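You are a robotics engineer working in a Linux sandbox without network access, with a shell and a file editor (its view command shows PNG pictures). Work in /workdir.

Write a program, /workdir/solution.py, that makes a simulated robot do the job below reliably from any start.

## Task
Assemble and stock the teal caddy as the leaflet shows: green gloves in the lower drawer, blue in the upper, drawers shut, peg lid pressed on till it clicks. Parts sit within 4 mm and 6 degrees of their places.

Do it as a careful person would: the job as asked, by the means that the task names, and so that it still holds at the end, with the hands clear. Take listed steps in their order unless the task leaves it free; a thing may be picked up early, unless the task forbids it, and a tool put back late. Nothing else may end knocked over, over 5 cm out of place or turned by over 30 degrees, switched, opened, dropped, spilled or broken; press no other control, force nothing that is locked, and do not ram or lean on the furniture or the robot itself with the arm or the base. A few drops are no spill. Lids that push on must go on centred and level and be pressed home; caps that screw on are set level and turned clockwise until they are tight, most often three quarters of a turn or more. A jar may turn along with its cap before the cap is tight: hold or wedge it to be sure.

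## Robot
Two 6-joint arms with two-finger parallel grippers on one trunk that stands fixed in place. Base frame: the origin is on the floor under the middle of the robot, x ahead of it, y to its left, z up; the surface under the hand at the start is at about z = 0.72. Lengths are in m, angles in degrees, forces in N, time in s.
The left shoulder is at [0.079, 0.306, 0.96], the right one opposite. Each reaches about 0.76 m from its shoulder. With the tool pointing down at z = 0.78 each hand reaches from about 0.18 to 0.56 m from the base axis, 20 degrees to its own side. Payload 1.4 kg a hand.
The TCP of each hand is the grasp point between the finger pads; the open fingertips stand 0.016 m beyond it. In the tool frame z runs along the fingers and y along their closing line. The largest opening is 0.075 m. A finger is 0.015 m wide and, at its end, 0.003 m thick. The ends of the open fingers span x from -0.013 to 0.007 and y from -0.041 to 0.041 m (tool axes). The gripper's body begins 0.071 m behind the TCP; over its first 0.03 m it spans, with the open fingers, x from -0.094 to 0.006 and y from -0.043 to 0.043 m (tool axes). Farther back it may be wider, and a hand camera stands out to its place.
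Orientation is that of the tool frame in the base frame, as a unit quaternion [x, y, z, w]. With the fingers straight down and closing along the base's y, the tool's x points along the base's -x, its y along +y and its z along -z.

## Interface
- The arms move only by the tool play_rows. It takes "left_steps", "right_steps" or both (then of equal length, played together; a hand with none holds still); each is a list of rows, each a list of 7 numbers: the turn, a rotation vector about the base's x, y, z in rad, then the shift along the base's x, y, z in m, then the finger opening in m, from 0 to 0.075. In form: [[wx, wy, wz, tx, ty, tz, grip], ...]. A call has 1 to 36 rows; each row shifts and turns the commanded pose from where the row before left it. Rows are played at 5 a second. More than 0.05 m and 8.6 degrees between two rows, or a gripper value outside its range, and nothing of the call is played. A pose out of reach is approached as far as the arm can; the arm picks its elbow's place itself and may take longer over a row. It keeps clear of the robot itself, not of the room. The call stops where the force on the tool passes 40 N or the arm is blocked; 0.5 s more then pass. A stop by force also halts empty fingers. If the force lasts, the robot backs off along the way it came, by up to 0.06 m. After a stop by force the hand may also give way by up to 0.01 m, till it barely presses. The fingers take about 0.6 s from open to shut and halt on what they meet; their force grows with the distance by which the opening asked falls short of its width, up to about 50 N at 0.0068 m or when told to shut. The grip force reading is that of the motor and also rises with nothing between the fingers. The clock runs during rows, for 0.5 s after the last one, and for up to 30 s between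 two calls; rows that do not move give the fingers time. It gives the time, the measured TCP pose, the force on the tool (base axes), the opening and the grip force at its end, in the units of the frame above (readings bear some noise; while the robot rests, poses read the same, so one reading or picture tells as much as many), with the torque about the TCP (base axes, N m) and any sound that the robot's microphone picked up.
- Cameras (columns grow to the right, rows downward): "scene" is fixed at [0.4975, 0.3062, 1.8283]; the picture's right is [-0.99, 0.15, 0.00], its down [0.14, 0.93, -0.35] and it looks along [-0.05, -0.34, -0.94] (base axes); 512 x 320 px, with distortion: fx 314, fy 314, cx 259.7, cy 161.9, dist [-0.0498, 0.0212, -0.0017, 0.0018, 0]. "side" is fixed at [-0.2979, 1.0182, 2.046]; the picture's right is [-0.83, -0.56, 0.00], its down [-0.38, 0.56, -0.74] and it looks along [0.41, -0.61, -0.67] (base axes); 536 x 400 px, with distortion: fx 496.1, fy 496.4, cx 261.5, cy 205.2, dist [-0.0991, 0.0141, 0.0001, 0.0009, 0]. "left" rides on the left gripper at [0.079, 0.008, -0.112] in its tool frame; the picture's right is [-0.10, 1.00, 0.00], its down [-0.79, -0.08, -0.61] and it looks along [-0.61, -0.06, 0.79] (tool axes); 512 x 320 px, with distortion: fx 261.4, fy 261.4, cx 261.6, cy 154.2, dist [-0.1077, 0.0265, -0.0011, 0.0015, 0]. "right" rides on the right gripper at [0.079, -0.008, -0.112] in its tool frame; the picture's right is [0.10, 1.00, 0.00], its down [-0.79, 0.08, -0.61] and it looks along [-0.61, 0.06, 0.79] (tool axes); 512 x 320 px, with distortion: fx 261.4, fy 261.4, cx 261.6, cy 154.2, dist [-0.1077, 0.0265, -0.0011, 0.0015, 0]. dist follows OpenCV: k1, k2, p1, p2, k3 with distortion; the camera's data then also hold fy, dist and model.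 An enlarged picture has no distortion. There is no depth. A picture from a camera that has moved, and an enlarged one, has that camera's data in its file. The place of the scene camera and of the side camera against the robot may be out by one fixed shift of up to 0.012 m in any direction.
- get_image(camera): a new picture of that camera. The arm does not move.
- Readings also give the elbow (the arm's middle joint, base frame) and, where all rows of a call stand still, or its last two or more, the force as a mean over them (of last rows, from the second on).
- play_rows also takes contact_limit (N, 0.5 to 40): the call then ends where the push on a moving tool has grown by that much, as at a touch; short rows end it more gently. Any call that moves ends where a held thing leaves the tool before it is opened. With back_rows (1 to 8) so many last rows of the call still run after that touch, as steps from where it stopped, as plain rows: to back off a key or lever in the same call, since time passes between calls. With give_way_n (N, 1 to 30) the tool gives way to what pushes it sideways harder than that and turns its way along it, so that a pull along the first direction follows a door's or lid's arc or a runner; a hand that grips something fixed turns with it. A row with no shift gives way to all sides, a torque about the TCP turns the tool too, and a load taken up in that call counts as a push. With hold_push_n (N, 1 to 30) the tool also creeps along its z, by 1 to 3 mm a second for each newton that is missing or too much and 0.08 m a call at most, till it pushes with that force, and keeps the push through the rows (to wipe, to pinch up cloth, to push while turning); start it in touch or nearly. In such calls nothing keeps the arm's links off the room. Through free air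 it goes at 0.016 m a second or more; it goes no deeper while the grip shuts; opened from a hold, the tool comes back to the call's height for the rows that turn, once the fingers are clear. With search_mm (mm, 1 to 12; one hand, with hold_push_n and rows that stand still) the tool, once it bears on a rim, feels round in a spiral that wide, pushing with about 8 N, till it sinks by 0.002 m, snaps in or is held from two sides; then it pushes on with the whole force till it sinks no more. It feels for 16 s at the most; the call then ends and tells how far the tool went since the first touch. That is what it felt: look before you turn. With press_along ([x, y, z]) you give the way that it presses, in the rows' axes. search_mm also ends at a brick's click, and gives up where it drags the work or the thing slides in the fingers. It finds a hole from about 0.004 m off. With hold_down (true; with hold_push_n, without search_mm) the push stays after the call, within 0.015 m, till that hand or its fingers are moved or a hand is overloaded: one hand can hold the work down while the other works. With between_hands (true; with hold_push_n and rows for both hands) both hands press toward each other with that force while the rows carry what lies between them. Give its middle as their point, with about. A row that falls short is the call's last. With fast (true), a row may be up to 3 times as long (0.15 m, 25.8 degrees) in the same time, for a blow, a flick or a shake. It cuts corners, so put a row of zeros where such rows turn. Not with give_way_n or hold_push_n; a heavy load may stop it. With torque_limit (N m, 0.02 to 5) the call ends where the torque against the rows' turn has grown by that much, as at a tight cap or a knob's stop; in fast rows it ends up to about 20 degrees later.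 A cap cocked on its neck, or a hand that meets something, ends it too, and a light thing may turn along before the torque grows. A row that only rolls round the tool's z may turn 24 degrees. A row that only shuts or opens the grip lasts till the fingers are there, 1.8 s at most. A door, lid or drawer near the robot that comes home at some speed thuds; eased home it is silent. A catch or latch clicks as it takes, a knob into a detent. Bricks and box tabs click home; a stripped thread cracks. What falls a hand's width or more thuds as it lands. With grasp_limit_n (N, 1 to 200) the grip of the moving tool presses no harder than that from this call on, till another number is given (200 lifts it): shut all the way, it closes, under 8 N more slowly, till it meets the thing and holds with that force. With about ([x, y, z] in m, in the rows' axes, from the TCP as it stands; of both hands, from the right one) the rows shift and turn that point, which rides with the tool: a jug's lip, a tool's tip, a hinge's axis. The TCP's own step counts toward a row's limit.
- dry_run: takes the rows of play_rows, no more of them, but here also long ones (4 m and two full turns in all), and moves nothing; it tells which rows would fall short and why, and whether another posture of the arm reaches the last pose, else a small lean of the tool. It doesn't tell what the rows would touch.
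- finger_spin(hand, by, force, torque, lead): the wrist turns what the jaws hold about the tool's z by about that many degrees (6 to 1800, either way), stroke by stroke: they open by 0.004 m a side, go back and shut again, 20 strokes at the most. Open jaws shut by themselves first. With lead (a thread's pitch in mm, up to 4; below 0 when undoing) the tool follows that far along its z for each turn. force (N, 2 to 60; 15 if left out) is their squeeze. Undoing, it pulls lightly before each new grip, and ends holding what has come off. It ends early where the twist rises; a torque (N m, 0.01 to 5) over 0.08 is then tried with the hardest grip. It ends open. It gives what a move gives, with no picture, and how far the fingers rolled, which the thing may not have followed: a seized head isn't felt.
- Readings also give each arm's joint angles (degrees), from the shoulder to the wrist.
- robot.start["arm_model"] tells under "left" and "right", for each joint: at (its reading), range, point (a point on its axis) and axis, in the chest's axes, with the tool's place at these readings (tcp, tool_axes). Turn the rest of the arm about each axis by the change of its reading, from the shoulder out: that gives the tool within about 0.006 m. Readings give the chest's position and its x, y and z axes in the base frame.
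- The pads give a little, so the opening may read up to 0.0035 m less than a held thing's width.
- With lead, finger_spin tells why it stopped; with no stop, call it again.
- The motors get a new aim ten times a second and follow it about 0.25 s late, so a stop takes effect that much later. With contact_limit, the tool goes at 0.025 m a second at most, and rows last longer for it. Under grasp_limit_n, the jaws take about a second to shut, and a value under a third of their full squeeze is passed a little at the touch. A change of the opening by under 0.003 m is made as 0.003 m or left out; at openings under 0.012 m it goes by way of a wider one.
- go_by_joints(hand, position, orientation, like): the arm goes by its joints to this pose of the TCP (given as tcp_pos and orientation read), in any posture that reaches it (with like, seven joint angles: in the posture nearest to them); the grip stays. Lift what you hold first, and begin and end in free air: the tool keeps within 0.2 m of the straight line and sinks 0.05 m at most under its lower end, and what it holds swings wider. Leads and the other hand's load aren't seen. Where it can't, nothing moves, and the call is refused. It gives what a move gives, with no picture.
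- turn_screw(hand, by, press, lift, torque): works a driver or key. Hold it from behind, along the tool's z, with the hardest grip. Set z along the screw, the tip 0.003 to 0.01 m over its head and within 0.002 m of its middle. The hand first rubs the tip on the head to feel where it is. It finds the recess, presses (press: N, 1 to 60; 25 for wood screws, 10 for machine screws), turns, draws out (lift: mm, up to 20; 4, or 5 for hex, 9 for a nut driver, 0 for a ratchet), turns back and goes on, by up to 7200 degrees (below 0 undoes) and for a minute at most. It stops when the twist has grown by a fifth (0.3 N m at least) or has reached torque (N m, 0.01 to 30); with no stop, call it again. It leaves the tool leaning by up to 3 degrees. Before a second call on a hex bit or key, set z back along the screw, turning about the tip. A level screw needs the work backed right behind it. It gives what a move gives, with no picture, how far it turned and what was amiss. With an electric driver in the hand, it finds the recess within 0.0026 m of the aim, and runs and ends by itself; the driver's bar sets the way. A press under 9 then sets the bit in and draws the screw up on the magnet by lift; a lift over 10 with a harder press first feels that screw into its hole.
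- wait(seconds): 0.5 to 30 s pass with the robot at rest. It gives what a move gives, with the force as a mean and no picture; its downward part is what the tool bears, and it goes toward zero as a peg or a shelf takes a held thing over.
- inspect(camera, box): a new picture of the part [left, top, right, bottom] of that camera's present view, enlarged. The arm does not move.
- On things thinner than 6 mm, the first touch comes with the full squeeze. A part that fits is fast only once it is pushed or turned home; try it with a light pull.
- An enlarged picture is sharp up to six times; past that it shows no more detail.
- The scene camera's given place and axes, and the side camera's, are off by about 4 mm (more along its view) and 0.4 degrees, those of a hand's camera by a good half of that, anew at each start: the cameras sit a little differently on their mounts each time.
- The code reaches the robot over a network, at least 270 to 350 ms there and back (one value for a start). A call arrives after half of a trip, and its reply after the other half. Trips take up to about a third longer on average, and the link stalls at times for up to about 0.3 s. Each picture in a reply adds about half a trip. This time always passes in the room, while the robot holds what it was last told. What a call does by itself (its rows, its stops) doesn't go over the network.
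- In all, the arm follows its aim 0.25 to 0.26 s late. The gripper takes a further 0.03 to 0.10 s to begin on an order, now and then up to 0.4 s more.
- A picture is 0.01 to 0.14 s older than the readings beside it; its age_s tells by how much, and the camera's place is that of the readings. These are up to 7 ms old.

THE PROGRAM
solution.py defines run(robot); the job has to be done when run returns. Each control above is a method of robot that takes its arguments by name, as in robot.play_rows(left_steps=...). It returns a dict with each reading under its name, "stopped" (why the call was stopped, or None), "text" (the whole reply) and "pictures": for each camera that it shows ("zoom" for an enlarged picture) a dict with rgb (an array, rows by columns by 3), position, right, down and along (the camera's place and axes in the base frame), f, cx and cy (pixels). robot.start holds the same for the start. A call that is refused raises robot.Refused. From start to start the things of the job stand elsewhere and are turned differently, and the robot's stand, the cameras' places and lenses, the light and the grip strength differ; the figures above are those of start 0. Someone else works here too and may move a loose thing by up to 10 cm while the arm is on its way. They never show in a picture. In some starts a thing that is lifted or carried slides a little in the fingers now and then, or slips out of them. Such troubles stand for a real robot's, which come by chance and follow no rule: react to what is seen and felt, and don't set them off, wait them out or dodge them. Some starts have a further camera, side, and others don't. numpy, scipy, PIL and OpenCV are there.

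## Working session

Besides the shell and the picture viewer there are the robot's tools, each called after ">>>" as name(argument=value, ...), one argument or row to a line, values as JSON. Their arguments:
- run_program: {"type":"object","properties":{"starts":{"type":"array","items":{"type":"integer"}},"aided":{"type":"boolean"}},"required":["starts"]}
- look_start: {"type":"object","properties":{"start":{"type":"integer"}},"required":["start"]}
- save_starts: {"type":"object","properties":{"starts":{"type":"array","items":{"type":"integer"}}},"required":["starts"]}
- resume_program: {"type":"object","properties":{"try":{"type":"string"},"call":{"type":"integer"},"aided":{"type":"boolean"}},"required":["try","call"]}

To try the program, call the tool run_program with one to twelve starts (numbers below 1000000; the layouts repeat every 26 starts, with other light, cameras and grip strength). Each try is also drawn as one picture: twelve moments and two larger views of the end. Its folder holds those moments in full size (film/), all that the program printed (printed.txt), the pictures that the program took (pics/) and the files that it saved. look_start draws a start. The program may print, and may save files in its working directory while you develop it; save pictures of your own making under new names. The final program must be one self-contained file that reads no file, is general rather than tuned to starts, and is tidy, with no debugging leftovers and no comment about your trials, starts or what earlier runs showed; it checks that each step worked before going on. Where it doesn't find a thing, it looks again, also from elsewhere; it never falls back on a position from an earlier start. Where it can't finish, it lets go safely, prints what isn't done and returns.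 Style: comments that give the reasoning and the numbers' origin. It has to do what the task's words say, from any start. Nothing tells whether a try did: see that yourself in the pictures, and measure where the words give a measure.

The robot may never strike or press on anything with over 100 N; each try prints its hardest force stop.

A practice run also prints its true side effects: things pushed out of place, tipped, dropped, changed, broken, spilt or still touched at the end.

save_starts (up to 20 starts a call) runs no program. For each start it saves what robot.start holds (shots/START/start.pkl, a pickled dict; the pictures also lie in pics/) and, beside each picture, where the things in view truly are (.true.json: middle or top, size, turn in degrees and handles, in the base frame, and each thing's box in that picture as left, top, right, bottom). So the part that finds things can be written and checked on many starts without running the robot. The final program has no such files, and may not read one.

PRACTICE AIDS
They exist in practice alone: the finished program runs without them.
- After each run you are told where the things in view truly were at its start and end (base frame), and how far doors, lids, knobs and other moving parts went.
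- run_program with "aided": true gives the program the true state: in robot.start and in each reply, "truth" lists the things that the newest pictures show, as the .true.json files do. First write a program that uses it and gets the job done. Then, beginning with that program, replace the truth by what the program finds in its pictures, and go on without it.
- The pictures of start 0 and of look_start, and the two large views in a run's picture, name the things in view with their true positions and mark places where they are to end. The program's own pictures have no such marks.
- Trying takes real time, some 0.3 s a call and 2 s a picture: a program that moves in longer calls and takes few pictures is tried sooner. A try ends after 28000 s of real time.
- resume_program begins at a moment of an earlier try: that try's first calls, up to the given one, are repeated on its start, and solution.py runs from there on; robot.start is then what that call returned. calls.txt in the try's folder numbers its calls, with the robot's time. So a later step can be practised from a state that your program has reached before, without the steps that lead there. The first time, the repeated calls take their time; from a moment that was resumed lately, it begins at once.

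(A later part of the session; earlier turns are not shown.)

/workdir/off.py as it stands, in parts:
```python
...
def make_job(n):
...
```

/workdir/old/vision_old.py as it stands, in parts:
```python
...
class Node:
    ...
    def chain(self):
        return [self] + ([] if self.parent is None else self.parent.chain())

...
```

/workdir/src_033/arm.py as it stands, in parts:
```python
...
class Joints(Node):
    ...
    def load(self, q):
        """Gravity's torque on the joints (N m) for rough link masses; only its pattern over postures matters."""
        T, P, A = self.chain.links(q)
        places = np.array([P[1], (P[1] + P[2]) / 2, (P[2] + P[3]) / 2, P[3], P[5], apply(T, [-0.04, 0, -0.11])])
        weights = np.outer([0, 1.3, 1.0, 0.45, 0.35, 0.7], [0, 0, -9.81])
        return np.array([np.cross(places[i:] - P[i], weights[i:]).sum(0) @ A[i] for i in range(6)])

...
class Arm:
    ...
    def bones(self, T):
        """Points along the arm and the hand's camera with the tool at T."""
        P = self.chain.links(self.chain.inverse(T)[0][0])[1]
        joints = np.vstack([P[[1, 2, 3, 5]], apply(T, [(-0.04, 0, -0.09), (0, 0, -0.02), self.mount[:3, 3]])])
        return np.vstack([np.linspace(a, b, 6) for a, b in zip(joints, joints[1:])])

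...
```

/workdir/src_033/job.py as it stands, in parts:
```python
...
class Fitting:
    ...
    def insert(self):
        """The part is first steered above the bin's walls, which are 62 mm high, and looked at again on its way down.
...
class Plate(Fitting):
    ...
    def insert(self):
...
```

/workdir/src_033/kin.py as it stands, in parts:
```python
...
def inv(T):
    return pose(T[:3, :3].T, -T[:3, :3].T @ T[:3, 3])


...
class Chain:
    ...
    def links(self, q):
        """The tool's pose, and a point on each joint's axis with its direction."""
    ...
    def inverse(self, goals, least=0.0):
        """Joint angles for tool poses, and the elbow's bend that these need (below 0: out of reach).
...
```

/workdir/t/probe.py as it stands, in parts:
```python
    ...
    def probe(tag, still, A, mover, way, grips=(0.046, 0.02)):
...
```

```bash
cd /workdir; cat src/kin.py src/vision.py
```

```text
"""Assembles and stocks the teal caddy, in the order of its leaflet.

The arms are soft and their readings are degrees off, while the parts fit with half a millimetre to spare.
So everything rests on pictures: each thing has a solid model whose edges are fitted to them, and one
Gaussian belief holds the places of the things together with the errors of the arms and the cameras.
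Shapes are given in mm and all else in m; the shapes were measured in enlarged pictures.
"""
import contextlib
import itertools
import math

import cv2
import numpy as np
from scipy.spatial import ConvexHull
from scipy.spatial.transform import Rotation


# ---------------------------------------------------------------- rigid motions and the arm's geometry

def rot(v):
    return cv2.Rodrigues(np.asarray(v, float).reshape(3, 1))[0]


def rotvec(R):
    return Rotation.from_matrix(R).as_rotvec()


def pose(R=None, p=(0, 0, 0)):
    T = np.eye(4)
    if R is not None:
        T[:3, :3] = R
    T[:3, 3] = p
    return T


def shift(x, y, z):
    """A pure shift, given in mm."""
    return pose(None, (x / 1000, y / 1000, z / 1000))


def turn(x=0.0, y=0.0, z=0.0):
    """A pure turn, given as a rotation vector in degrees."""
    return pose(rot(np.radians([x, y, z])))


def turned(T, degrees):
    """T turned about the vertical through its own origin."""
    return pose(turn(z=degrees)[:3, :3] @ T[:3, :3], T[:3, 3])


def inv(T):
    return pose(T[:3, :3].T, -T[:3, :3].T @ T[:3, 3])


def apply(T, X):
    return np.asarray(X, float) @ T[:3, :3].T + T[:3, 3]


def nudged(T, twist):
    return T @ pose(rot(twist[3:]), twist[:3])


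def twist_between(A, B):
    """The shift and turn, in A's axes, that take A to B."""
    D = inv(A) @ B
    return np.r_[D[:3, 3], rotvec(D[:3, :3])]


def apart(A, B):
    """How far two poses are from each other, in mm and degrees."""
    twist = twist_between(A, B)
    return 1000 * np.linalg.norm(twist[:3]), math.degrees(np.linalg.norm(twist[3:]))


def adjoint(T):
    """Takes a twist in T's own axes to one about the base's origin."""
    A = np.zeros((6, 6))
    A[:3, :3] = A[3:, 3:] = T[:3, :3]
    A[:3, 3:] = np.cross(T[:3, 3], T[:3, :3].T).T
    return A


def heading(T):
    return math.degrees(math.atan2(T[1, 0], T[0, 0]))


def aim(azimuth, tilt, roll=0.0):
    """The tool leaning by tilt from straight down, its fingers pointing toward azimuth and its camera behind."""
    return turn(z=azimuth) @ turn(y=180 - tilt) @ turn(z=roll)


def angle_about(axis, a, b):
    """The signed angles from a to b, seen along the axis."""
    dot = lambda u, v: (u * v).sum(-1)
    return np.arctan2(dot(axis, np.cross(a, b)), dot(a, b) - dot(a, axis) * dot(b, axis))


def spun(axis, angle, v):
    """The vectors v turned about the axis by these angles."""
    c, s = np.cos(angle)[:, None], np.sin(angle)[:, None]
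    return v * c + np.cross(axis, v) * s + axis * (axis * v).sum(-1, keepdims=True) * (1 - c)


class Chain:
    """An arm as its model tells it: a swivel, three joints in one plane and a wrist whose two axes meet."""

    USED = [0, 1, 3, 4, 5, 6]

    def __init__(self, model, chest):
        take = lambda key: np.array(model[key], float)[self.USED]
        self.at, self.range = np.radians(take('at')), np.radians(take('range'))
        self.point = apply(chest, take('point'))
        axis = take('axis') @ chest[:3, :3].T
        self.axis = axis / np.linalg.norm(axis, axis=1)[:, None]
        self.tool = chest @ pose(Rotation.from_matrix(np.array(model['tool_axes']).T).as_matrix(), model['tcp'])

    def forward(self, q):
        return self.links(q)[0]

    def carry(self, q, point):
        """Where a point of the tool's frame lies for each row of joint angles."""
        X = apply(self.tool, point)
        for i in reversed(range(6)):
            X = self.point[i] + spun(self.axis[i], q[:, i] - self.at[i], X - self.point[i])
        return X

    def links(self, q):
        """The tool's pose, and a point on each joint's axis with its direction."""
        T = np.eye(4)
        points, axes = np.empty((6, 3)), np.empty((6, 3))
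        for i in range(6):
            points[i], axes[i] = apply(T, self.point[i]), T[:3, :3] @ self.axis[i]
            R = rot(self.axis[i] * (q[i] - self.at[i]))
            T = T @ pose(R, self.point[i] - R @ self.point[i])
        return T @ self.tool, points, axes

    def inverse(self, goals, least=0.0):
        """Joint angles for tool poses, and the elbow's bend that these need (below 0: out of reach).

        The elbow is up and stays bent by the least angle given, even if the tool then falls short.
        """
        P, A, n = self.point, self.axis, self.axis[1]
        G = np.reshape(goals, (-1, 4, 4)) @ inv(self.tool)
        R = G[:, :3, :3]
        rest = P[5] + A[5] * (A[5] @ (P[4] - P[5]))
        wrist = R @ rest + G[:, :3, 3] - P[0]
        swivel = angle_about(A[0], np.cross(n, [0, 0, 1.0]), wrist)
        wrist, along, across = (spun(A[0], -swivel, v) for v in (wrist, R @ A[5], R @ A[4]))
        hinge = np.cross(n, along) * np.sign(A[4] @ np.cross(n, A[5]))
        hinge /= np.maximum(np.linalg.norm(hinge, axis=1), 1e-9)[:, None]
        pitch = angle_about(n, A[4], hinge)
        span = P[0] + wrist - spun(n, pitch, rest - P[3]) - P[1]
        upper, fore = P[2] - P[1], P[3] - P[2]
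        cosine = ((span ** 2).sum(1) - upper @ upper - fore @ fore) / (2 * math.sqrt((upper @ upper) * (fore @ fore)))
        bend = np.arccos(np.clip(cosine, -1, 1))
        elbow = np.maximum(bend, least) - angle_about(n, upper, fore)
        shoulder = angle_about(n, upper + spun(n, elbow, fore), span)
        q = self.at + np.c_[swivel, shoulder, elbow, pitch - shoulder - elbow,
                            angle_about(hinge, spun(n, pitch, A[5]), along), angle_about(along, hinge, across)]
        middle = self.range.mean(1)
        return (q - middle + math.pi) % (2 * math.pi) - math.pi + middle, bend - np.maximum(cosine - 1, 0)


# ---------------------------------------------------------------- pictures and the edges in them

def camera_pose(data):
    R = Rotation.from_matrix(np.array([data['right'], data['down'], data['along']], float).T).as_matrix()
    return pose(R, data['position'])


def tones(rgb):
    """Log brightness and two log colour ratios: light and colour cast only shift these."""
    L = np.log(np.maximum(rgb, 0) + 12.0)
    return np.stack([L.mean(-1), L[..., 0] - L[..., 1], L[..., 2] - L[..., 1]], -1)


def detail(rgb):
    """Tones less their mean over a few pixels: rims, edges and patches of colour stay, soft shadows go."""
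    tone = tones(rgb).astype(np.float32)
    return tone - np.dstack([cv2.GaussianBlur(tone[..., k], (0, 0), px) for k, px in enumerate((3, 8, 8))])


def shade(colour, normal):
    """Light comes from above: an upright face shows about 0.6 as bright as a level one."""
    return colour * (0.6 + 0.4 * normal[..., 2:])


def is_clear(step):
    """Whether a step in tone is large enough for its sign to hold in any light."""
    return np.abs(step).max(-1, initial=0) > 0.25


def likeness(change, step):
    """How well a measured change of tone fits an expected step, from 0 to 1."""
    hue = (step[..., 1:] ** 2).sum(-1)
    by_hue = (change[..., 1:] * step[..., 1:]).sum(-1) / np.maximum(0.35 * hue, 1e-6)
    by_light = np.where(is_clear(step), change[..., 0] * np.sign(step[..., 0]) / 0.12,
                        np.minimum(np.abs(change[..., 0]) / 0.2, 0.5))
    colourless = np.clip(1.5 - np.hypot(change[..., 1], change[..., 2]) / 0.3, 0.1, 1)
    return np.clip(np.where(hue > 0.09, by_hue, colourless * np.minimum(by_light, 1)), 0, 1)


class Picture:
    """One picture with its lens; the camera's place is a node of the belief, so that it can be fitted."""

    def __init__(self, data, node):
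        self.node = node
        self.raw = data  #dev
        self.rgb = cv2.GaussianBlur(np.asarray(data['rgb'], np.float32), (0, 0), 0.8)
        self.size = np.array(self.rgb.shape[1::-1])
        self.f = np.array([data['f'], data.get('fy', data['f'])])
        self.centre = np.array([data['cx'], data['cy']])
        self.dist = np.array(data.get('dist', np.zeros(5)), float)
        self.changes, self.maps = {}, {}
        self.unclaimed = np.ones(self.rgb.shape[:2], np.float32)

    def lens(self, X):
        """Pixels of points in the camera's frame."""
        flat = X[..., :2] / np.maximum(X[..., 2:], 1e-3)
        if not self.dist.any():
            return flat * self.f + self.centre
        x, y = flat.T
        k1, k2, p1, p2, k3 = self.dist
        r2 = np.minimum(x * x + y * y, 2.5)
        s = 1 + r2 * (k1 + r2 * (k2 + r2 * k3))
        bent = [x * s + 2 * p1 * x * y + p2 * (r2 + 2 * x * x), y * s + p1 * (r2 + 2 * y * y) + 2 * p2 * x * y]
        return np.array(bent).T * self.f + self.centre

    def project(self, X):
        return self.lens(apply(inv(self.node.world()), X))

    def rays(self, uv):
        """Unit rays through pixels of a picture without distortion."""
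        rays = np.c_[(uv - self.centre) / self.f, np.ones(len(uv))] @ self.node.world()[:3, :3].T
        return rays / np.linalg.norm(rays, axis=1)[:, None]

    def inside(self, uv, margin):
        return ((uv > margin) & (uv < self.size - 1 - margin)).all(-1)

    def shows(self, thing):
        """False where a thing surely lies outside the picture."""
        X = apply(inv(self.node.world()) @ thing.world(), thing.corners())
        uv = self.lens(X)
        return X[:, 2].max() > 0 and (uv.max(0) > 0).all() and (uv.min(0) < self.size).all()

    def box_round(self, X):
        """The part of the picture that holds these points, for an enlargement of five times at the most."""
        uv = np.clip(self.project(X), 0, self.size)
        half = self.size / 2 * np.clip((np.ptp(uv, axis=0) / self.size).max(), 0.2, 1)
        middle = np.clip((uv.min(0) + uv.max(0)) / 2, half, self.size - half)
        return np.r_[middle - half, middle + half].astype(int).tolist()

    def at(self, uv):
        return cv2.remap(self.rgb, np.asarray(uv, np.float32), None, cv2.INTER_LINEAR, borderMode=cv2.BORDER_REPLICATE)

    def edge_marks(self, uv, step, normal, slack):
        """How well an edge with about this step and direction fits near these pixels, within slack times two."""
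        way = int(round(math.atan2(normal[1], normal[0]) * 8 / math.pi)) % 16
        kind = np.r_[0, np.round(step[1:] * 3) / 3] if np.hypot(*step[1:]) > 0.3 else np.r_[np.sign(step[0]), 0, 0]
        if way >= 8:
            way, kind = way - 8, -kind
        if way not in self.changes:
            grid = np.dstack(np.meshgrid(*(np.arange(0, n, 2) for n in self.size)))
            across = 1.5 * np.array([math.cos(way * math.pi / 8), math.sin(way * math.pi / 8)])
            self.changes[way] = tones(self.at(grid + across)) - tones(self.at(grid - across))
        key = (way, slack, *kind)
        if key not in self.maps:
            fits = (255 * likeness(0.6 * self.changes[way], kind.astype(np.float32))).astype(np.uint8)
            wide = cv2.dilate(fits, cv2.getStructuringElement(cv2.MORPH_ELLIPSE, (2 * slack + 1,) * 2))
            self.maps[key] = cv2.blur(wide, (3, 3))
        u, v = np.clip(uv + 1, 0, self.size - 1).astype(int).T
        return self.maps[key][v // 2, u // 2] * self.unclaimed[v, u] / 255


def cast(eye, rays, things):
    """What unit rays from the eye meet first: its distance, colour and normal, and the thing's index."""
    with np.errstate(divide='ignore', invalid='ignore'):
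        depth = np.where(rays[:, 2] < 0, (TRAY_Z - 0.006 - eye[2]) / rays[:, 2], np.inf)
        colour = np.tile(np.array(TABLE, float), (len(rays), 1))
        normal = np.tile([0.0, 0.0, 1.0], (len(rays), 1))
        which = np.full(len(rays), -1)
        for k, thing in enumerate(things):
            T = thing.world()
            origin, D = apply(inv(T), eye), rays @ T[:3, :3]
            balls = np.array([s.ball for s in thing.solids])
            middles = balls[:, :3] - origin
            passing = np.maximum(middles @ D.T, 0) ** 2 > ((middles ** 2).sum(1) - balls[:, 3] ** 2)[:, None]
            for j in np.flatnonzero(passing.any(1)):
                s, near = thing.solids[j], np.flatnonzero(passing[j])
                slope = s.normals @ D[near].T
                t = (s.offsets - s.normals @ origin)[:, None] / slope
                enter = np.where(slope < 0, t, -np.inf)
                t0, t1 = enter.max(0), np.where(slope >= 0, t, np.inf).min(0)
                hit = (t0 < t1) & (t0 > 0) & (t0 < depth[near])
                i = near[hit]
                depth[i], colour[i], which[i] = t0[hit], s.colour, k
                normal[i] = s.normals[enter[:, hit].argmax(0)] @ T[:3, :3].T
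    return depth, colour, normal, which


class Outline:
    """Points on those edges of a thing that a picture should show, with the step in tone across each."""

    def __init__(self, picture, thing, scene, spacing=6.0):
        self.picture, self.thing = picture, thing
        camera, T = picture.node.world(), thing.world()
        eye = camera[:3, 3]
        ends = []
        for s in thing.solids:
            facing = (s.normals @ apply(inv(T), eye) > s.offsets)[s.edge_faces]
            ends.append(s.edges[((facing[:, 0] != facing[:, 1]) | (facing.all(1) & s.crease)) & s.sharp])
        ends = np.concatenate(ends)
        span = np.linalg.norm(picture.project(apply(T, ends[:, 0])) - picture.project(apply(T, ends[:, 1])), axis=1)
        # Edges shorter than the spacing get a point by turns.
        count = np.clip(np.floor(span / spacing + np.arange(len(span)) * 0.618 % 1), 0, 300).astype(int)
        edge = np.repeat(np.arange(len(ends)), count)
        share = (np.arange(len(edge)) - np.repeat(np.cumsum(count) - count, count) + 0.5) / count[edge]
        along = ends[edge, 1] - ends[edge, 0]
        P = ends[edge, 0] + share[:, None] * along
        X = apply(T, P)
        uv = picture.project(X)
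        keep = picture.inside(uv, 4) & ((X - eye) @ camera[:3, 2] > 0.02)
        P, X, uv, along, edge = P[keep], X[keep], uv[keep], along[keep] @ T[:3, :3].T, edge[keep]
        unit = lambda v: v / np.maximum(np.linalg.norm(v, axis=1), 1e-12)[:, None]
        tangent = unit(picture.project(X + 1e-4 * unit(along)) - uv)
        rays, distance = unit(X - eye), np.linalg.norm(X - eye, axis=1)
        side = unit(np.cross(rays, along)) / picture.f[0]
        rays = np.array([rays + px * side for px in (0, -1.3, 1.3, -0.4, 0.4)])
        met = cast(eye, rays.reshape(-1, 3), [thing] + [t for t in scene if t is not thing])
        depth, colour, normal, which = (a.reshape((5, len(P)) + a.shape[1:]) for a in met)
        # Two rays to each side, since a thin rim blends with its wall.
        shaded = shade(colour, normal)
        step = tones((shaded[2] + shaded[4]) / 2) - tones((shaded[1] + shaded[3]) / 2)
        folded = (normal[1] * normal[2]).sum(1) < 0.9
        depth = np.minimum(depth, 9)
        jumps = np.abs(depth[1] - depth[2]) > 0.008
        # Inside corners lie in soft shadow, so a step in brightness alone can't be counted on there.
        hollow = ~jumps & (((depth[1, :, None] * rays[1] - depth[2, :, None] * rays[2]) * normal[2]).sum(1) > 1e-5)
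        # Nor can it where something pale stands before the room, whose brightness isn't known.
        exposed = (which[1:3] == -1).any(0) & (colour[1:3].max((0, 2), initial=0) > 150)
        step[hollow | exposed, 0] = np.clip(step[hollow | exposed, 0], -0.2, 0.2)
        # Steps between two colours are the surest sign of a thing. Where it stands before its like, every second counts.
        telling = is_clear(step) & is_clear(tones(colour[2]) - tones(colour[1])) | (jumps | exposed) & (np.arange(len(P)) % 2 == 0)
        unhidden = (depth[0] > distance - 0.0005) & (np.minimum(depth[1], depth[2]) > distance - 0.03)
        keep = unhidden & (folded | jumps | (np.abs(step).max(1, initial=0) > 0.1)) & (which[1:3] == 0).any(0)
        self.points, self.uv, self.step, self.tangent = P[keep], uv[keep], step[keep], tangent[keep]
        self.normal = self.tangent @ np.array([[0.0, 1.0], [-1.0, 0.0]])
        self.clear, self.telling = is_clear(self.step), telling[keep]
        # All points of an edge share its error in the model, so together they count as one measurement of it.
        self.shared = np.bincount(edge[keep])[edge[keep]] * (thing.blur * picture.f[0] / distance[keep]) ** 2

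    def measure(self, reach):
        """Looks this many pixels to both sides of each point for steps like the expected one."""
        offsets = np.arange(-reach - 2, reach + 3.0)
        line = self.uv[:, None] + offsets[:, None] * self.normal[:, None]
        profile = sum(self.picture.at(line + k * self.tangent[:, None]) for k in (-2, -1, 0, 1, 2)) / 5
        slope = np.linalg.norm(profile[:, 2:] - profile[:, :-2], axis=2)
        before, here, after = slope[:, :-2], slope[:, 1:-1], slope[:, 2:]
        peak = (here >= before) & (here > after) & self.picture.inside(line[:, 2:-2], 1)
        tone = tones(profile)
        self.found = offsets[2:-2] + peak * 0.5 * (before - after) / np.minimum(before - 2 * here + after, -1e-6)
        self.quality = peak * likeness(tone[:, 4:] - tone[:, :-4], self.step[:, None]) * here / (here + 6.0)

    def match(self, spread):
        """Each point's distance (px) to its likeliest step, and the weight that this deserves."""
        moved = ((self.picture.project(apply(self.thing.world(), self.points)) - self.uv) * self.normal).sum(1)
        gap = self.found - moved[:, None]
        weight = self.quality / (1 + (gap / spread) ** 2) ** 2
        best = np.arange(len(gap)), weight.argmax(1)
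        return gap[best], weight[best]

    def slopes(self):
        """How far each point moves across its edge (px) with a twist of the thing about the base's origin."""
        camera = self.picture.node.world()
        X = apply(self.thing.world(), self.points)
        C = apply(inv(camera), X)
        n = self.normal * self.picture.f
        g = (np.c_[n, -(n * C[:, :2]).sum(1) / C[:, 2]] / C[:, 2:]) @ camera[:3, :3].T
        return np.c_[g, np.cross(X, g)]

    def hits(self):
        """For each telling edge point, how surely it lies on a fitting step."""
        return np.minimum(self.match(2.0)[1][self.telling] / 0.4, 1)
```

```bash
cd /workdir; cat src/debug.py build.py ed.py t/a.py t/probe.py lg.sh
```

```text
# ---------------------------------------------------------------- development only
import pickle, sys, types, time, os
np.set_printoptions(precision=2, suppress=True, linewidth=220)
DEV = types.SimpleNamespace(calls=0, truth={}, spent={}, t0=time.time(), show=True, quiet=False)


def note(*a, out=False):
    words = [f'[{DEV.calls}]'] + [f'{x:.2f}' if isinstance(x, (float, np.floating)) else x for x in a]
    with open('log.txt', 'a') as f:
        print(*words, file=f)
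    if out:
        print(*words)


def tw(A, B):
    t = twist_between(A, B)
    return np.r_[t[:3] * 1000, np.degrees(t[3:])]


class Counted:
    def __init__(self, robot):
        self.robot, self.start, self.Refused = robot, robot.start, robot.Refused
        self.log('start', {}, self.start)

    def log(self, name, kw, r):
        if type(self.robot).__name__ != 'Replay':
            r = dict(r, pictures={c: {k: v for k, v in p.items() if k != 'rgb'} for c, p in (r.get('pictures') or {}).items()})
            with open('replies.pkl', 'ab') as f:
                pickle.dump((DEV.calls, name, kw, r), f)

    def __getattr__(self, name):
        def call(**kw):
            t = time.time()
            r = getattr(self.robot, name)(**kw)
            DEV.spent[name] = np.add(DEV.spent.get(name, 0), (1, time.time() - t, max(len(kw.get('left_steps', [])), len(kw.get('right_steps', [])))))
            DEV.calls += 1
            self.log(name, kw, r)
            if r.get('truth'):
                DEV.truth = r['truth']
            return r
        return call


def tell(arm, r):
    text = [l for l in r['text'].splitlines() if any(w in l.lower() for w in ('sound', 'click', 'thud', 'heard', 'felt', 'sank', 'touch', 'reach'))]
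    if not DEV.quiet or text or r['stopped']:
        note(' ', arm.hand[0], 'tcp', arm.tool.world()[:3, 3] * 1000, 'lag', (arm.chain.forward(arm.joints.q)[:3, 3] - arm.chain.forward(arm.aim)[:3, 3]) * 1000,
             'F', r[arm.hand + '_ft_force'], 'op', 1000 * arm.opening, r['stopped'] or '', *text)


def show(bench, pics, name, hits=None):
    if hits is not None:
        note('look', name, ' '.join(f"{getattr(t, 'kind', 'hand')}:{support(h):.2f}/{len(h)}" for t, h in hits.items() if len(h) > 8 and 'holder' not in getattr(t, 'kind', '')))
    if not DEV.show:
        return
    ims, scene = [], bench.scene()
    with open('looks.pkl', 'ab') as f:
        pickle.dump(dict(call=DEV.calls, name=name, truth=DEV.truth, things=[(t.kind, t.world(), t.parent is not None and t.parent is not bench.caddy) for t in scene[:-2]],
                         hands=[(a.tool.world(), a.opening) for a in bench.arms],
                         pics=[dict(p.raw, pose=p.node.world(), rgb=cv2.imencode('.jpg', p.raw['rgb'], [cv2.IMWRITE_JPEG_QUALITY, 96])[1])
                               for p in (pics if isinstance(pics, list) else [pics])]), f)
    for pic in pics if isinstance(pics, list) else [pics]:
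        scale = 1.5 if pic.size[1] < 400 else 1
        im = cv2.resize(np.clip(pic.rgb[:, :, ::-1] * 1.3, 0, 255).astype(np.uint8), None, fx=scale, fy=scale, interpolation=cv2.INTER_CUBIC)
        for o in bench.belief.outlines([pic], scene[1:], scene):
            o.measure(3)
            for (u, v), w, s in zip((o.uv + 0.5) * scale - 0.5, o.match(2.0)[1], o.clear):
                cv2.circle(im, (int(round(u)), int(round(v))), 1, (0, 255, 0) if w > 0.25 else ((0, 0, 255) if s else (255, 0, 255)), -1)
        ims.append(im)
    cv2.imwrite(f'o{DEV.calls:03d}_{name}.jpg', np.hstack(ims), [cv2.IMWRITE_JPEG_QUALITY, 88])


def true_of(part):
    """The truth about a thing; of a Thing, as the believed middle less the true one."""
    name = part if isinstance(part, str) else part.kind
    found = [t for t in DEV.truth or [] if dict(lid='peg lid').get(name, name) in t['name']]
    if isinstance(part, str):
        return [(*(round(1000 * v) for v in t['centre']), t['yaw'], t['tilt']) for t in found]
    middle = apply(part.world(), (part.low + part.high) / 2)
    t = min(found, key=lambda t: np.linalg.norm(middle - t['centre']), default=None)
    return '' if t is None else f"off {np.round(1000 * (middle - t['centre'])).astype(int)} tilt {t['tilt']}"


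def tell_plan(value, f):
    g = f.grasp
    note('plan', f.step.name, f.arm.hand, value, 'turn', heading(inv(f.step.seat) @ f.seat), 'last', f.last[2, 3] * 1000, 'at', g[:3, 3] * 1000,
         'azimuth', round(math.degrees(math.atan2(g[1, 2], g[0, 2]))), 'tilt', round(math.degrees(math.acos(-g[2, 2]))))


class Saver(pickle.Pickler):
    def persistent_id(self, obj):
        if isinstance(obj, Counted):
            return ('robot',)
        if isinstance(obj, Step):
            return ('step', STEPS.index(obj))
        if isinstance(obj, type) and globals().get(obj.__name__) is obj and obj is not Rotation:
            return ('class', obj.__name__)
        return None

    def reducer_override(self, obj):
        if not isinstance(obj, type) and globals().get(type(obj).__name__) is type(obj) and not isinstance(obj, Counted):
            state = {k: v for k, v in obj.__dict__.items()}
            if isinstance(obj, Thing):
                state['solids'] = None
            if isinstance(obj, Picture):
                state['changes'], state['maps'], state['rgb'], state['raw'] = {}, {}, None, None
            if isinstance(obj, Arm):
                state['skins'] = {}
            return object.__new__, (type(obj),), state
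        return NotImplemented


def checkpoint(job, name):
    note('checkpoint', name, f'real {time.time() - DEV.t0:.0f} s, cpu {time.process_time():.0f} s', DEV.spent)
    with open(f'ck{DEV.calls:03d}.pkl', 'wb') as f:
        Saver(f).dump(job)


def load_job(path, robot):
    class Loader(pickle.Unpickler):
        def persistent_load(self, pid):
            return robot if pid[0] == 'robot' else STEPS[pid[1]] if pid[0] == 'step' else globals()[pid[1]]
    job = Loader(open(path, 'rb')).load()
    DEV.calls = int(os.path.basename(path)[2:-4])
    for n in job.belief.nodes:
        if isinstance(n, Thing):
            n.solids, n.round = SHAPES[n.kind], YAWS.get(n.kind) == [0]
    job.belief.bar = BAR
    job.berth = getattr(job, 'berth', BERTH)
    for a in job.arms:
        a.__dict__.pop('held', None)
        a.adrift = getattr(a, 'adrift', False)
        a.back, a.tool.solids = wrist_shape(1000 * a.mount[1, 3]), hand_shape(a.opening)
    return job
"""build.py [final] | [main file] [checkpoint]"""
import sys,re
mods=['kin','shapes','vision','belief','arm','plan','bench','job']
src=''.join(open(f'/workdir/src/{m}.py').read() for m in mods)
a=sys.argv[1:]
if a[:1]==['final']:
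    src=''.join(l for l in src.splitlines(True) if not l.rstrip().endswith('#dev'))
else:
    src+=open('/workdir/src/debug.py').read()
    ck=[x for x in a if x.endswith('.pkl')]
    def clock(p):
        n=int(p[-7:-4]); return [float(l.split()[1]) for l in open('/workdir/'+p[:-9]+'calls.txt') if l.split()[:1]==[str(n)]][0]
    src+=f"\nRESUME = {[(clock(p),'/workdir/'+p) for p in ck]!r}\n"
    for x in a:
        if x.endswith('.py'): src+='\n\n'+open(x).read()
        elif '=' in x: src+=x+'\n'
compile(src,'solution.py','exec')
open('/workdir/solution.py','w').write(src)
"""Helpers for editing the sources: from ed import *"""
def sub(f,a,b,n=1):
    f=f if '/' in f else f'/workdir/src/{f}.py'; s=open(f).read(); assert a in s,(f,a); open(f,'w').write(s.replace(a,b,n))
def span(f,a,b,new):
    f=f if '/' in f else f'/workdir/src/{f}.py'; s=open(f).read(); i=s.index(a); j=s.index(b,i) if b else len(s); open(f,'w').write(s[:i]+new+s[j:])
def run(robot):
    robot = Counted(robot)
    if RESUME:
        job = load_job(min(RESUME, key=lambda r: abs(r[0] - robot.start['clock']))[1], robot)
    else:
        job = Job(robot)
        job.begin()
    try:
        for step in STEPS[len(job.done):globals().get('UNTIL', 99)]:
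            checkpoint(job, step.name)
            job.carry_out(step)
        if 'UNTIL' not in globals():
            checkpoint(job, 'review')
            job.review()
    except Trouble as t:
        note('TROUBLE', t, out=True)
    checkpoint(job, 'end')
    job.finish()
def run(robot):
    job = Job(robot)
    L, R = job.arms
    rng = np.random.default_rng(1)
    out = []
    def rows(start, poses, grip):
        rs = []
        for T in poses:
            rs.append([*rotvec(T[:3, :3] @ start[:3, :3].T), *(T[:3, 3] - start[:3, 3]), grip]); start = T
        return np.array(rs).tolist()
    def probe(tag, still, A, mover, way, grips=(0.046, 0.02)):
        n = len(way)
        kw = {still.hand + '_steps': rows(still.chain.tool, [A] * n, grips[0]), mover.hand + '_steps': rows(mover.chain.tool, way, grips[1])}
        try:
            r = robot.dry_run(**kw)
        except robot.Refused as e:
            r = dict(text='REFUSED ' + str(e))
        out.append(dict(tag=tag, still=still.hand, A=A, way=way, r={k: v for k, v in r.items() if k != 'pictures'}))
        if len(out) < 4: print(tag, r)
    # handovers
    count = 0
    while count < 120:
        giver, taker = (L, R) if count % 2 else (R, L)
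        tg, tt = rng.choice([0, 20, 40]), rng.choice([20, 35, 50, 65, 90])
        xg = rng.choice([15, 25, 50])
        G = shift(xg, 0, 23) @ turn(x=90) @ turn(z=180) @ shift(0, 0, 12) @ aim(0, tg)
        K = shift(-15, 0, 42) @ aim(0, tt)
        P = np.tile(np.eye(4), (3000, 1, 1))
        P[:, :3, :3] = Rotation.random(3000, random_state=rng.integers(1e6)).as_matrix()
        P[:, :3, 3] = rng.uniform((0.33, -0.1, 0.92), (0.48, 0.1, 1.02), (3000, 3))
        e = np.min([giver.ease(P @ G), taker.ease(P @ K), taker.ease(P @ K @ shift(0, 0, -80))], 0)
        good = P[e > 0.5]
        if not len(good):
            continue
        gaps = [np.linalg.norm(giver.bones(p @ G)[:18, None] - taker.bones(p @ K)[:18], axis=2).min() for p in good[:20]]
        p = good[np.argmax(gaps)]
        probe(('hand', tg, tt, xg, (e > 0.5).mean()), giver, p @ G, taker, [p @ K @ shift(0, 0, -d) for d in range(80, -21, -4)])
        count += 1
    # general approaches
    count = 0
    while count < 300:
        still, mover = (L, R) if count % 2 else (R, L)
        A = pose(None, rng.uniform((0.25, -0.25, 0.85), (0.6, 0.25, 1.05))) @ aim(rng.uniform(-80, 80), rng.uniform(0, 60))
        B = pose(None, rng.uniform((0.35, -0.25, 0.8), (0.67, 0.25, 1.0))) @ aim(rng.uniform(-80, 80), rng.uniform(0, 60))
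        way = [shift(0, mover.side * d, 0) @ B for d in range(280, -1, -8)]
        if still.ease([A])[0] < 0.2 or mover.ease(way).min() < 0.2:
            continue
        gap = lambda T: np.linalg.norm(still.bones(A)[:, None] - mover.bones(T), axis=2).min()
        if gap(way[0]) < 0.2 or gap(way[-1]) > 0.09:
            continue
        probe(('general',), still, A, mover, way, (0.03, 0.03))
        count += 1
    pickle.dump(out, open('probe.pkl', 'wb'))
#!/bin/bash
# lg.sh run [from [to]] : compact log
awk -v a=${2:-0} -v b=${3:-99999} '{ if (match($0,/^\[[0-9]+\]/)) n=substr($0,2,RLENGTH-2)+0; if (n>=a && n<=b) print }' /workdir/runs/$1/log.txt | sed -E 's/  +/ /g; s/\[ /[/g; s/ \]/]/g; s/ lag \[[^]]*\]//; s/ real .*//' | python3 -c "
import sys,re
for l in sys.stdin:
    l=l.rstrip()
    if ' look ' in l and '$V'=='':
        l=' '.join(w for w in l.split() if ':' not in w or float(w.split(':')[1].split('/')[0])<0.5 or w.startswith('caddy'))
    print(re.sub(r'(\d\.\d)\d+',r'\1',l) if ' look ' not in l else l)
" | cut -c1-220
```

```bash
cd /workdir; python3 - <<'E'
import pickle,collections,re
out=pickle.load(open('runs/034_start0/probe.pkl','rb'))
print(len(out))
c=collections.Counter((o['tag'][0],re.sub(r'[\d.]+','#',o['r']['text'])[:260]) for o in out)
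for k,v in c.most_common(20): print(v,k)
print([o['r'] for o in out if 'other' in o['r']['text']][:2])
E
```

```text
420
104 ('hand', 'every row is in reach')
59 ('general', 'every row is in reach')
11 ('hand', 'right hand would fall short: row #, #, #, #, #, #, #, #, #, #, #, #, #, #, #, #, #, #, #, #, #, #, #, #, #, # (row #: joint # at its end (# is at the shoulder); short by # m and # degrees; another posture of the arm reaches the last pose)')
11 ('general', 'right hand would fall short: row #, #, #, #, #, #, #, #, #, #, #, #, #, # (row #: the arm would meet the other arm; short by # m and # degrees; another posture of the arm reaches the last pose)')
9 ('general', 'right hand would fall short: row #, #, # (row #: the arm would meet the other arm; short by # m and # degrees; another posture of the arm reaches the last pose)')
8 ('general', 'left hand would fall short: row #, #, #, #, #, #, #, #, #, #, #, #, # (row #: the arm would meet the other arm; short by # m and # degrees; another posture of the arm reaches the last pose)')
8 ('general', 'left hand would fall short: row #, #, #, #, #, #, #, #, #, #, #, # (row #: the arm would meet the other arm; short by # m and # degrees; another posture of the arm reaches the last pose)')
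8 ('general', 'right hand would fall short: row #, #, #, #, #, #, # (row #: the arm would meet the other arm; short by # m and # degrees; another posture of the arm reaches the last pose)')
8 ('general', 'right hand would fall short: row #, #, #, #, #, #, #, # (row #: the arm would meet the other arm; short by # m and # degrees; another posture of the arm reaches the last pose)')
8 ('general', 'left hand would fall short: row #, #, #, #, #, #, #, # (row #: the arm would meet the other arm; short by # m and # degrees; another posture of the arm reaches the last pose)')
7 ('general', 'right hand would fall short: row #, #, #, #, #, #, #, #, #, #, #, #, #, #, #, # (row #: the arm would meet the other arm; short by # m and # degrees; another posture of the arm reaches the last pose)')
7 ('general', 'right hand would fall short: row #, #, #, #, #, #, #, #, #, #, #, #, #, #, # (row #: the arm would meet the other arm; short by # m and # degrees; another posture of the arm reaches the last pose)')
7 ('general', 'left hand would fall short: row #, #, #, #, #, # (row #: the arm would meet the other arm; short by # m and # degrees; another posture of the arm reaches the last pose)')
7 ('general', 'right hand would fall short: row #, #, #, #, #, #, #, #, # (row #: the arm would meet the other arm; short by # m and # degrees; another posture of the arm reaches the last pose)')
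7 ('general', 'right hand would fall short: row #, #, #, #, #, #, #, #, #, #, #, #, # (row #: the arm would meet the other arm; short by # m and # degrees; another posture of the arm reaches the last pose)')
7 ('general', 'left hand would fall short: row # (row #: the arm would meet the other arm; short by # m and # degrees; another posture of the arm reaches the last pose)')
6 ('general', 'left hand would fall short: row #, #, # (row #: the arm would meet the other arm; short by # m and # degrees; another posture of the arm reaches the last pose)')
6 ('general', 'left hand would fall short: row #, #, #, #, #, #, #, #, #, #, # (row #: the arm would meet the other arm; short by # m and # degrees; another posture of the arm reaches the last pose)')
6 ('general', 'left hand would fall short: row #, #, #, #, #, #, #, #, #, #, #, #, #, # (row #: the arm would meet the other arm; short by # m and # degrees; another posture of the arm reaches the last pose)')
6 ('general', 'right hand would fall short: row #, #, #, #, #, #, #, #, #, #, # (row #: the arm would meet the other arm; short by # m and # degrees; another posture of the arm reaches the last pose)')
[{'stopped': None, 'text': 'right hand would fall short: row 1, 2, 3, 4, 5, 6, 7, 8, 9, 10, 11, 12, 13, 14, 15, 16, 17, 18, 19, 20, 21, 22, 23, 24, 25, 26 (row 1: joint 4 at its end (1 is at the shoulder); short by 0.207 m and 159.0 degrees; another posture of the arm reaches the last pose)', 'right hand would fall short': 'row 1, 2, 3, 4, 5, 6, 7, 8, 9, 10, 11, 12, 13, 14, 15, 16, 17, 18, 19, 20, 21, 22, 23, 24, 25, 26 (row 1: joint 4 at its end (1 is at the shoulder); short by 0.207 m and 159.0 degrees; another posture of the arm reaches the last pose)'}, {'stopped': None, 'text': 'right hand would fall short: row 1 (row 1: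 joint 4 at its end (1 is at the shoulder); short by 0.132 m and 66.0 degrees; another posture of the arm reaches the last pose)', 'right hand would fall short': 'row 1 (row 1: joint 4 at its end (1 is at the shoulder); short by 0.132 m and 66.0 degrees; another posture of the arm reaches the last pose)'}]
```

```bash
cd /workdir; cat off.py; cat > /tmp/pr1.py <<'E'
import pickle,re,sys
sys.path.insert(0,'/workdir')
from off import *
job=make_job(0) 
L,R=job.arms
out=pickle.load(open('/workdir/runs/034_start0/probe.pkl','rb'))
def joints(arm,T):
    P=arm.chain.links(arm.chain.inverse(T)[0][0])[1]
    return P
rows=[]
for o in out:
    t=o['r']['text']
    still=L if o['still']=='left' else R; mover=R if still is L else L
    if t.startswith('every'):
        first=None
    elif 'would meet the other' in t and t.count('would fall short')==1:
        m=re.search(r'row ([\d, ]+) \(',t); rr=[int(x) for x in m.group(1).split(',')]
        first=rr[0]-1
        if first==0: continue
    else: continue
    rows.append((o,still,mover,first))
print(len(rows))
D=[]
for o,still,mover,first in rows:
    way=o['way'] if first is None else o['way'][:first+1]
    g=[np.linalg.norm(still.bones(o['A'])[:,None]-mover.bones(T),axis=2) for T in way]
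    k=-1 if first is not None else int(np.argmin([x.min() for x in g]))
    i,j=np.unravel_index(g[k].argmin(),g[k].shape)
    D.append((o['tag'][0],first is not None,1000*g[k].min(),i//6,j//6))
import collections
for kind in 'hand','general':
  for hit in True,False:
    v=[d[2] for d in D if d[0]==kind and d[1]==hit]
    if v: print(kind,hit,len(v),np.percentile(v,[0,5,25,50,75,95,100]).round())
by=collections.defaultdict(list)
for d in D:
    if d[1]: by[tuple(sorted(d[3:]))].append(d[2])
for k,v in sorted(by.items()): print(k,len(v),np.percentile(v,[0,50,100]).round())
pickle.dump([(o['tag'][0],first,o['A'],joints(still,o['A']),[(T,joints(mover,T)) for T in (o['way'] if first is None else o['way'][:first+1])],still.side) for o,still,mover,first in rows],open('/tmp/pr.pkl','wb'))
E
python3 /tmp/pr1.py
```

```text
"""Offline: a Job with things at their true places for a stand (planner tests)."""
import sys; sys.path.insert(0,'/workdir')
from dev import *
import types
ns={'__name__':'sol'}; exec(compile(open('/workdir/solution.py').read(),'/workdir/solution.py','exec'),ns)
os.makedirs('/tmp/rp',exist_ok=True); os.chdir('/tmp/rp')
ns['note']=lambda *a,out=False: print(*[f'{x:.2f}' if isinstance(x,(float,np.floating)) else x for x in a])
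globals().update({k:v for k,v in ns.items() if k[:2]!='__'})
STANDS={0:(620,-260),1:(620,-310),2:(670,-360),5:(620,-210),6:(670,-310),7:(670,-210),12:(570,-210),13:(620,-360),18:(570,-260)}
LAY=dict(caddy=[(-5,193)],long=[(0,0)],short=[(-165,56),(-165,98),(-165,140)],drawer=[(5,403),(5,530)],green=[(-190,535)],blue=[(-190,440)],tape=[(-215,360)],
         pink=[(-140,-125)],red=[(-140,-45)],brown=[(-225,5)],yellow=[(-225,-60)],purple=[(-225,-130)],lid=[(5,-100)])
def make_job(n):
    start=pickle.load(open(f'/workdir/shots/{n}/start.pkl','rb'))
    job=Job(types.SimpleNamespace(start=start)); x0,y0=STANDS[n]
    P=lambda x,y: shift(x0+x,y0+y,724)
    job.tray.local=P(-90,205); lay={k:list(v) for k,v in LAY.items()}
    for t in list(job.missing):
        t.local=P(*lay[t.kind].pop()); job.things.append(t); job.missing.remove(t)
        if t.kind+'_holder' in SHAPES:
            h=job.new(t.kind+'_holder'); h.local=t.local.copy(); job.things.append(h)
    return job
404
hand False 104 [48. 48. 52. 55. 75. 85. 85.]
general True 241 [  6.  45.  78. 100. 117. 142. 163.]
general False 59 [28. 44. 61. 71. 79. 87. 90.]
(np.int64(1), np.int64(2)) 11 [ 74. 126. 163.]
(np.int64(1), np.int64(3)) 9 [ 96. 112. 135.]
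(np.int64(1), np.int64(4)) 6 [ 94. 118. 159.]
(np.int64(1), np.int64(5)) 2 [ 84.  93. 102.]
(np.int64(2), np.int64(2)) 1 [138. 138. 138.]
(np.int64(2), np.int64(3)) 11 [ 91. 117. 144.]
(np.int64(2), np.int64(4)) 36 [ 73. 112. 154.]
(np.int64(2), np.int64(5)) 21 [ 45.  88. 137.]
(np.int64(3), np.int64(3)) 8 [ 80. 101. 112.]
(np.int64(3), np.int64(4)) 30 [ 55. 101. 143.]
(np.int64(3), np.int64(5)) 13 [ 30.  78. 119.]
(np.int64(4), np.int64(4)) 25 [ 47.  82. 130.]
(np.int64(4), np.int64(5)) 51 [  6.  82. 129.]
(np.int64(5), np.int64(5)) 17 [ 40.  93. 123.]
```

```bash
cd /workdir; cat > /tmp/pr2.py <<'E'
import pickle,numpy as np
from scipy.optimize import least_squares
D=pickle.load(open('/tmp/pr.pkl','rb'))
print(np.round((np.linalg.inv(D[0][2])@np.c_[D[0][3],np.ones(6)].T).T*1000))
# cases: (A,PA,T,PT,label) label +1 free, -1 hit
C=[]
for tag,first,A,PA,way,side in D:
    if first is None:
        for T,P in way[::-1][:18:3]: C.append((A,PA,T,P,1))
    else:
        C.append((A,PA,*way[-1],-1)); C.append((A,PA,*way[-2],1))
A=np.array([c[0] for c in C]);PA=np.array([c[1] for c in C]);T=np.array([c[2] for c in C]);PT=np.array([c[3] for c in C]);lab=np.array([c[4] for c in C])
def balls(T,P,x):
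    rl=x[:4]; h=x[4:].reshape(-1,3)
    pts=[];rs=[]
    for (a,b),r,n in zip(((1,2),(2,3),(3,4),(4,5)),rl,(7,7,3,2)):
        for s in np.linspace(0,1,n): pts.append(P[:,a]*(1-s)+P[:,b]*s); rs.append(r)
    for X,Z,r in h: pts.append(T[:,:3,3]+T[:,:3,0]*X+T[:,:3,2]*Z); rs.append(r)
    return np.stack(pts,1),np.array(rs)
def gap(x):
    a,r=balls(A,PA,x); b,_=balls(T,PT,x)
    return (np.linalg.norm(a[:,:,None]-b[:,None],axis=3)-r[:,None]-r).min((1,2))
def res(x):
    g=gap(x); return np.r_[np.minimum(g*lab,0)*1000*np.where(lab<0,1.5,1), (x-x0)*30]
best=None
rng=np.random.default_rng(0)
for k in range(6):
    x0=np.r_[0.05,0.05,0.05,0.04, -0.0,-0.0,0.015, -0.02,-0.04,0.035, -0.045,-0.085,0.055, -0.045,-0.14,0.045, 0.08,-0.115,0.03]
    r=least_squares(res,x0+rng.normal(size=len(x0))*0.008*(k>0),loss='soft_l1',f_scale=4,max_nfev=40)
    g=gap(r.x)*1000
    print(round(r.cost),np.round(r.x*1000),'hit',np.percentile(g[lab<0],[0,5,50,95,99,100]).round(),'free',np.percentile(g[lab>0],[0,1,5,50]).round())
E
python3 /tmp/pr2.py
```

```text
[[-249.   86. -411. 1000.]
 [-235.   46. -394. 1000.]
 [-187. -206. -331. 1000.]
 [ -92.    1. -223. 1000.]
 [ -45.  -39. -166. 1000.]
 [ -44.    0. -131. 1000.]]
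8763 [  50.   50.   54.   30.   38.   36.   17.  -11.  -43.   35.  -25.  -64.
   51.  -18. -142.   23.   81. -148.  -10.] hit [-52. -27.  -4.  20.  27.  43.] free [-52. -25.  -9.  22.]
8917 [  58.   51.   54.   41.   -6.   24.    2.  -14.  -46.   38.  -27.  -66.
   51.  -52. -133.   35.   73. -108.   -1.] hit [-50. -27.  -5.  19.  27.  42.] free [-50. -25. -10.  21.]
9044 [  50.   55.   36.   52.  -88.   21.  -41. -120.   36.  -21.  -18.  -63.
   51.  -32. -119.    1.   69. -122.   -1.] hit [-52. -25.  -4.  20.  31.  39.] free [-51. -23.  -9.  29.]
8276 [  93.   40.   54.   41.   -1.   27.    4.  -30.  -66.   50.  -42.  -72.
   23.  -44. -167.   41.   88. -110.   -7.] hit [-49. -28.  -4.  19.  26.  30.] free [-49. -24.  -9.  20.]
8922 [  45.   53.   53.   42.    1.   -1.   11.  -20.  -57.   40.  -28.  -67.
   51.  -37. -150.   37.   85. -110.   -6.] hit [-50. -27.  -4.  19.  27.  40.] free [-50. -24.  -9.  29.]
8974 [  57.   53.   53.   41.   43.   62.  -28.   30.   90.  -19.  -29.  -70.
   51.   70. -147. -101.   91. -113.   -6.] hit [-50. -26.  -4.  21.  28.  40.] free [-49. -24.  -9.  39.]
```

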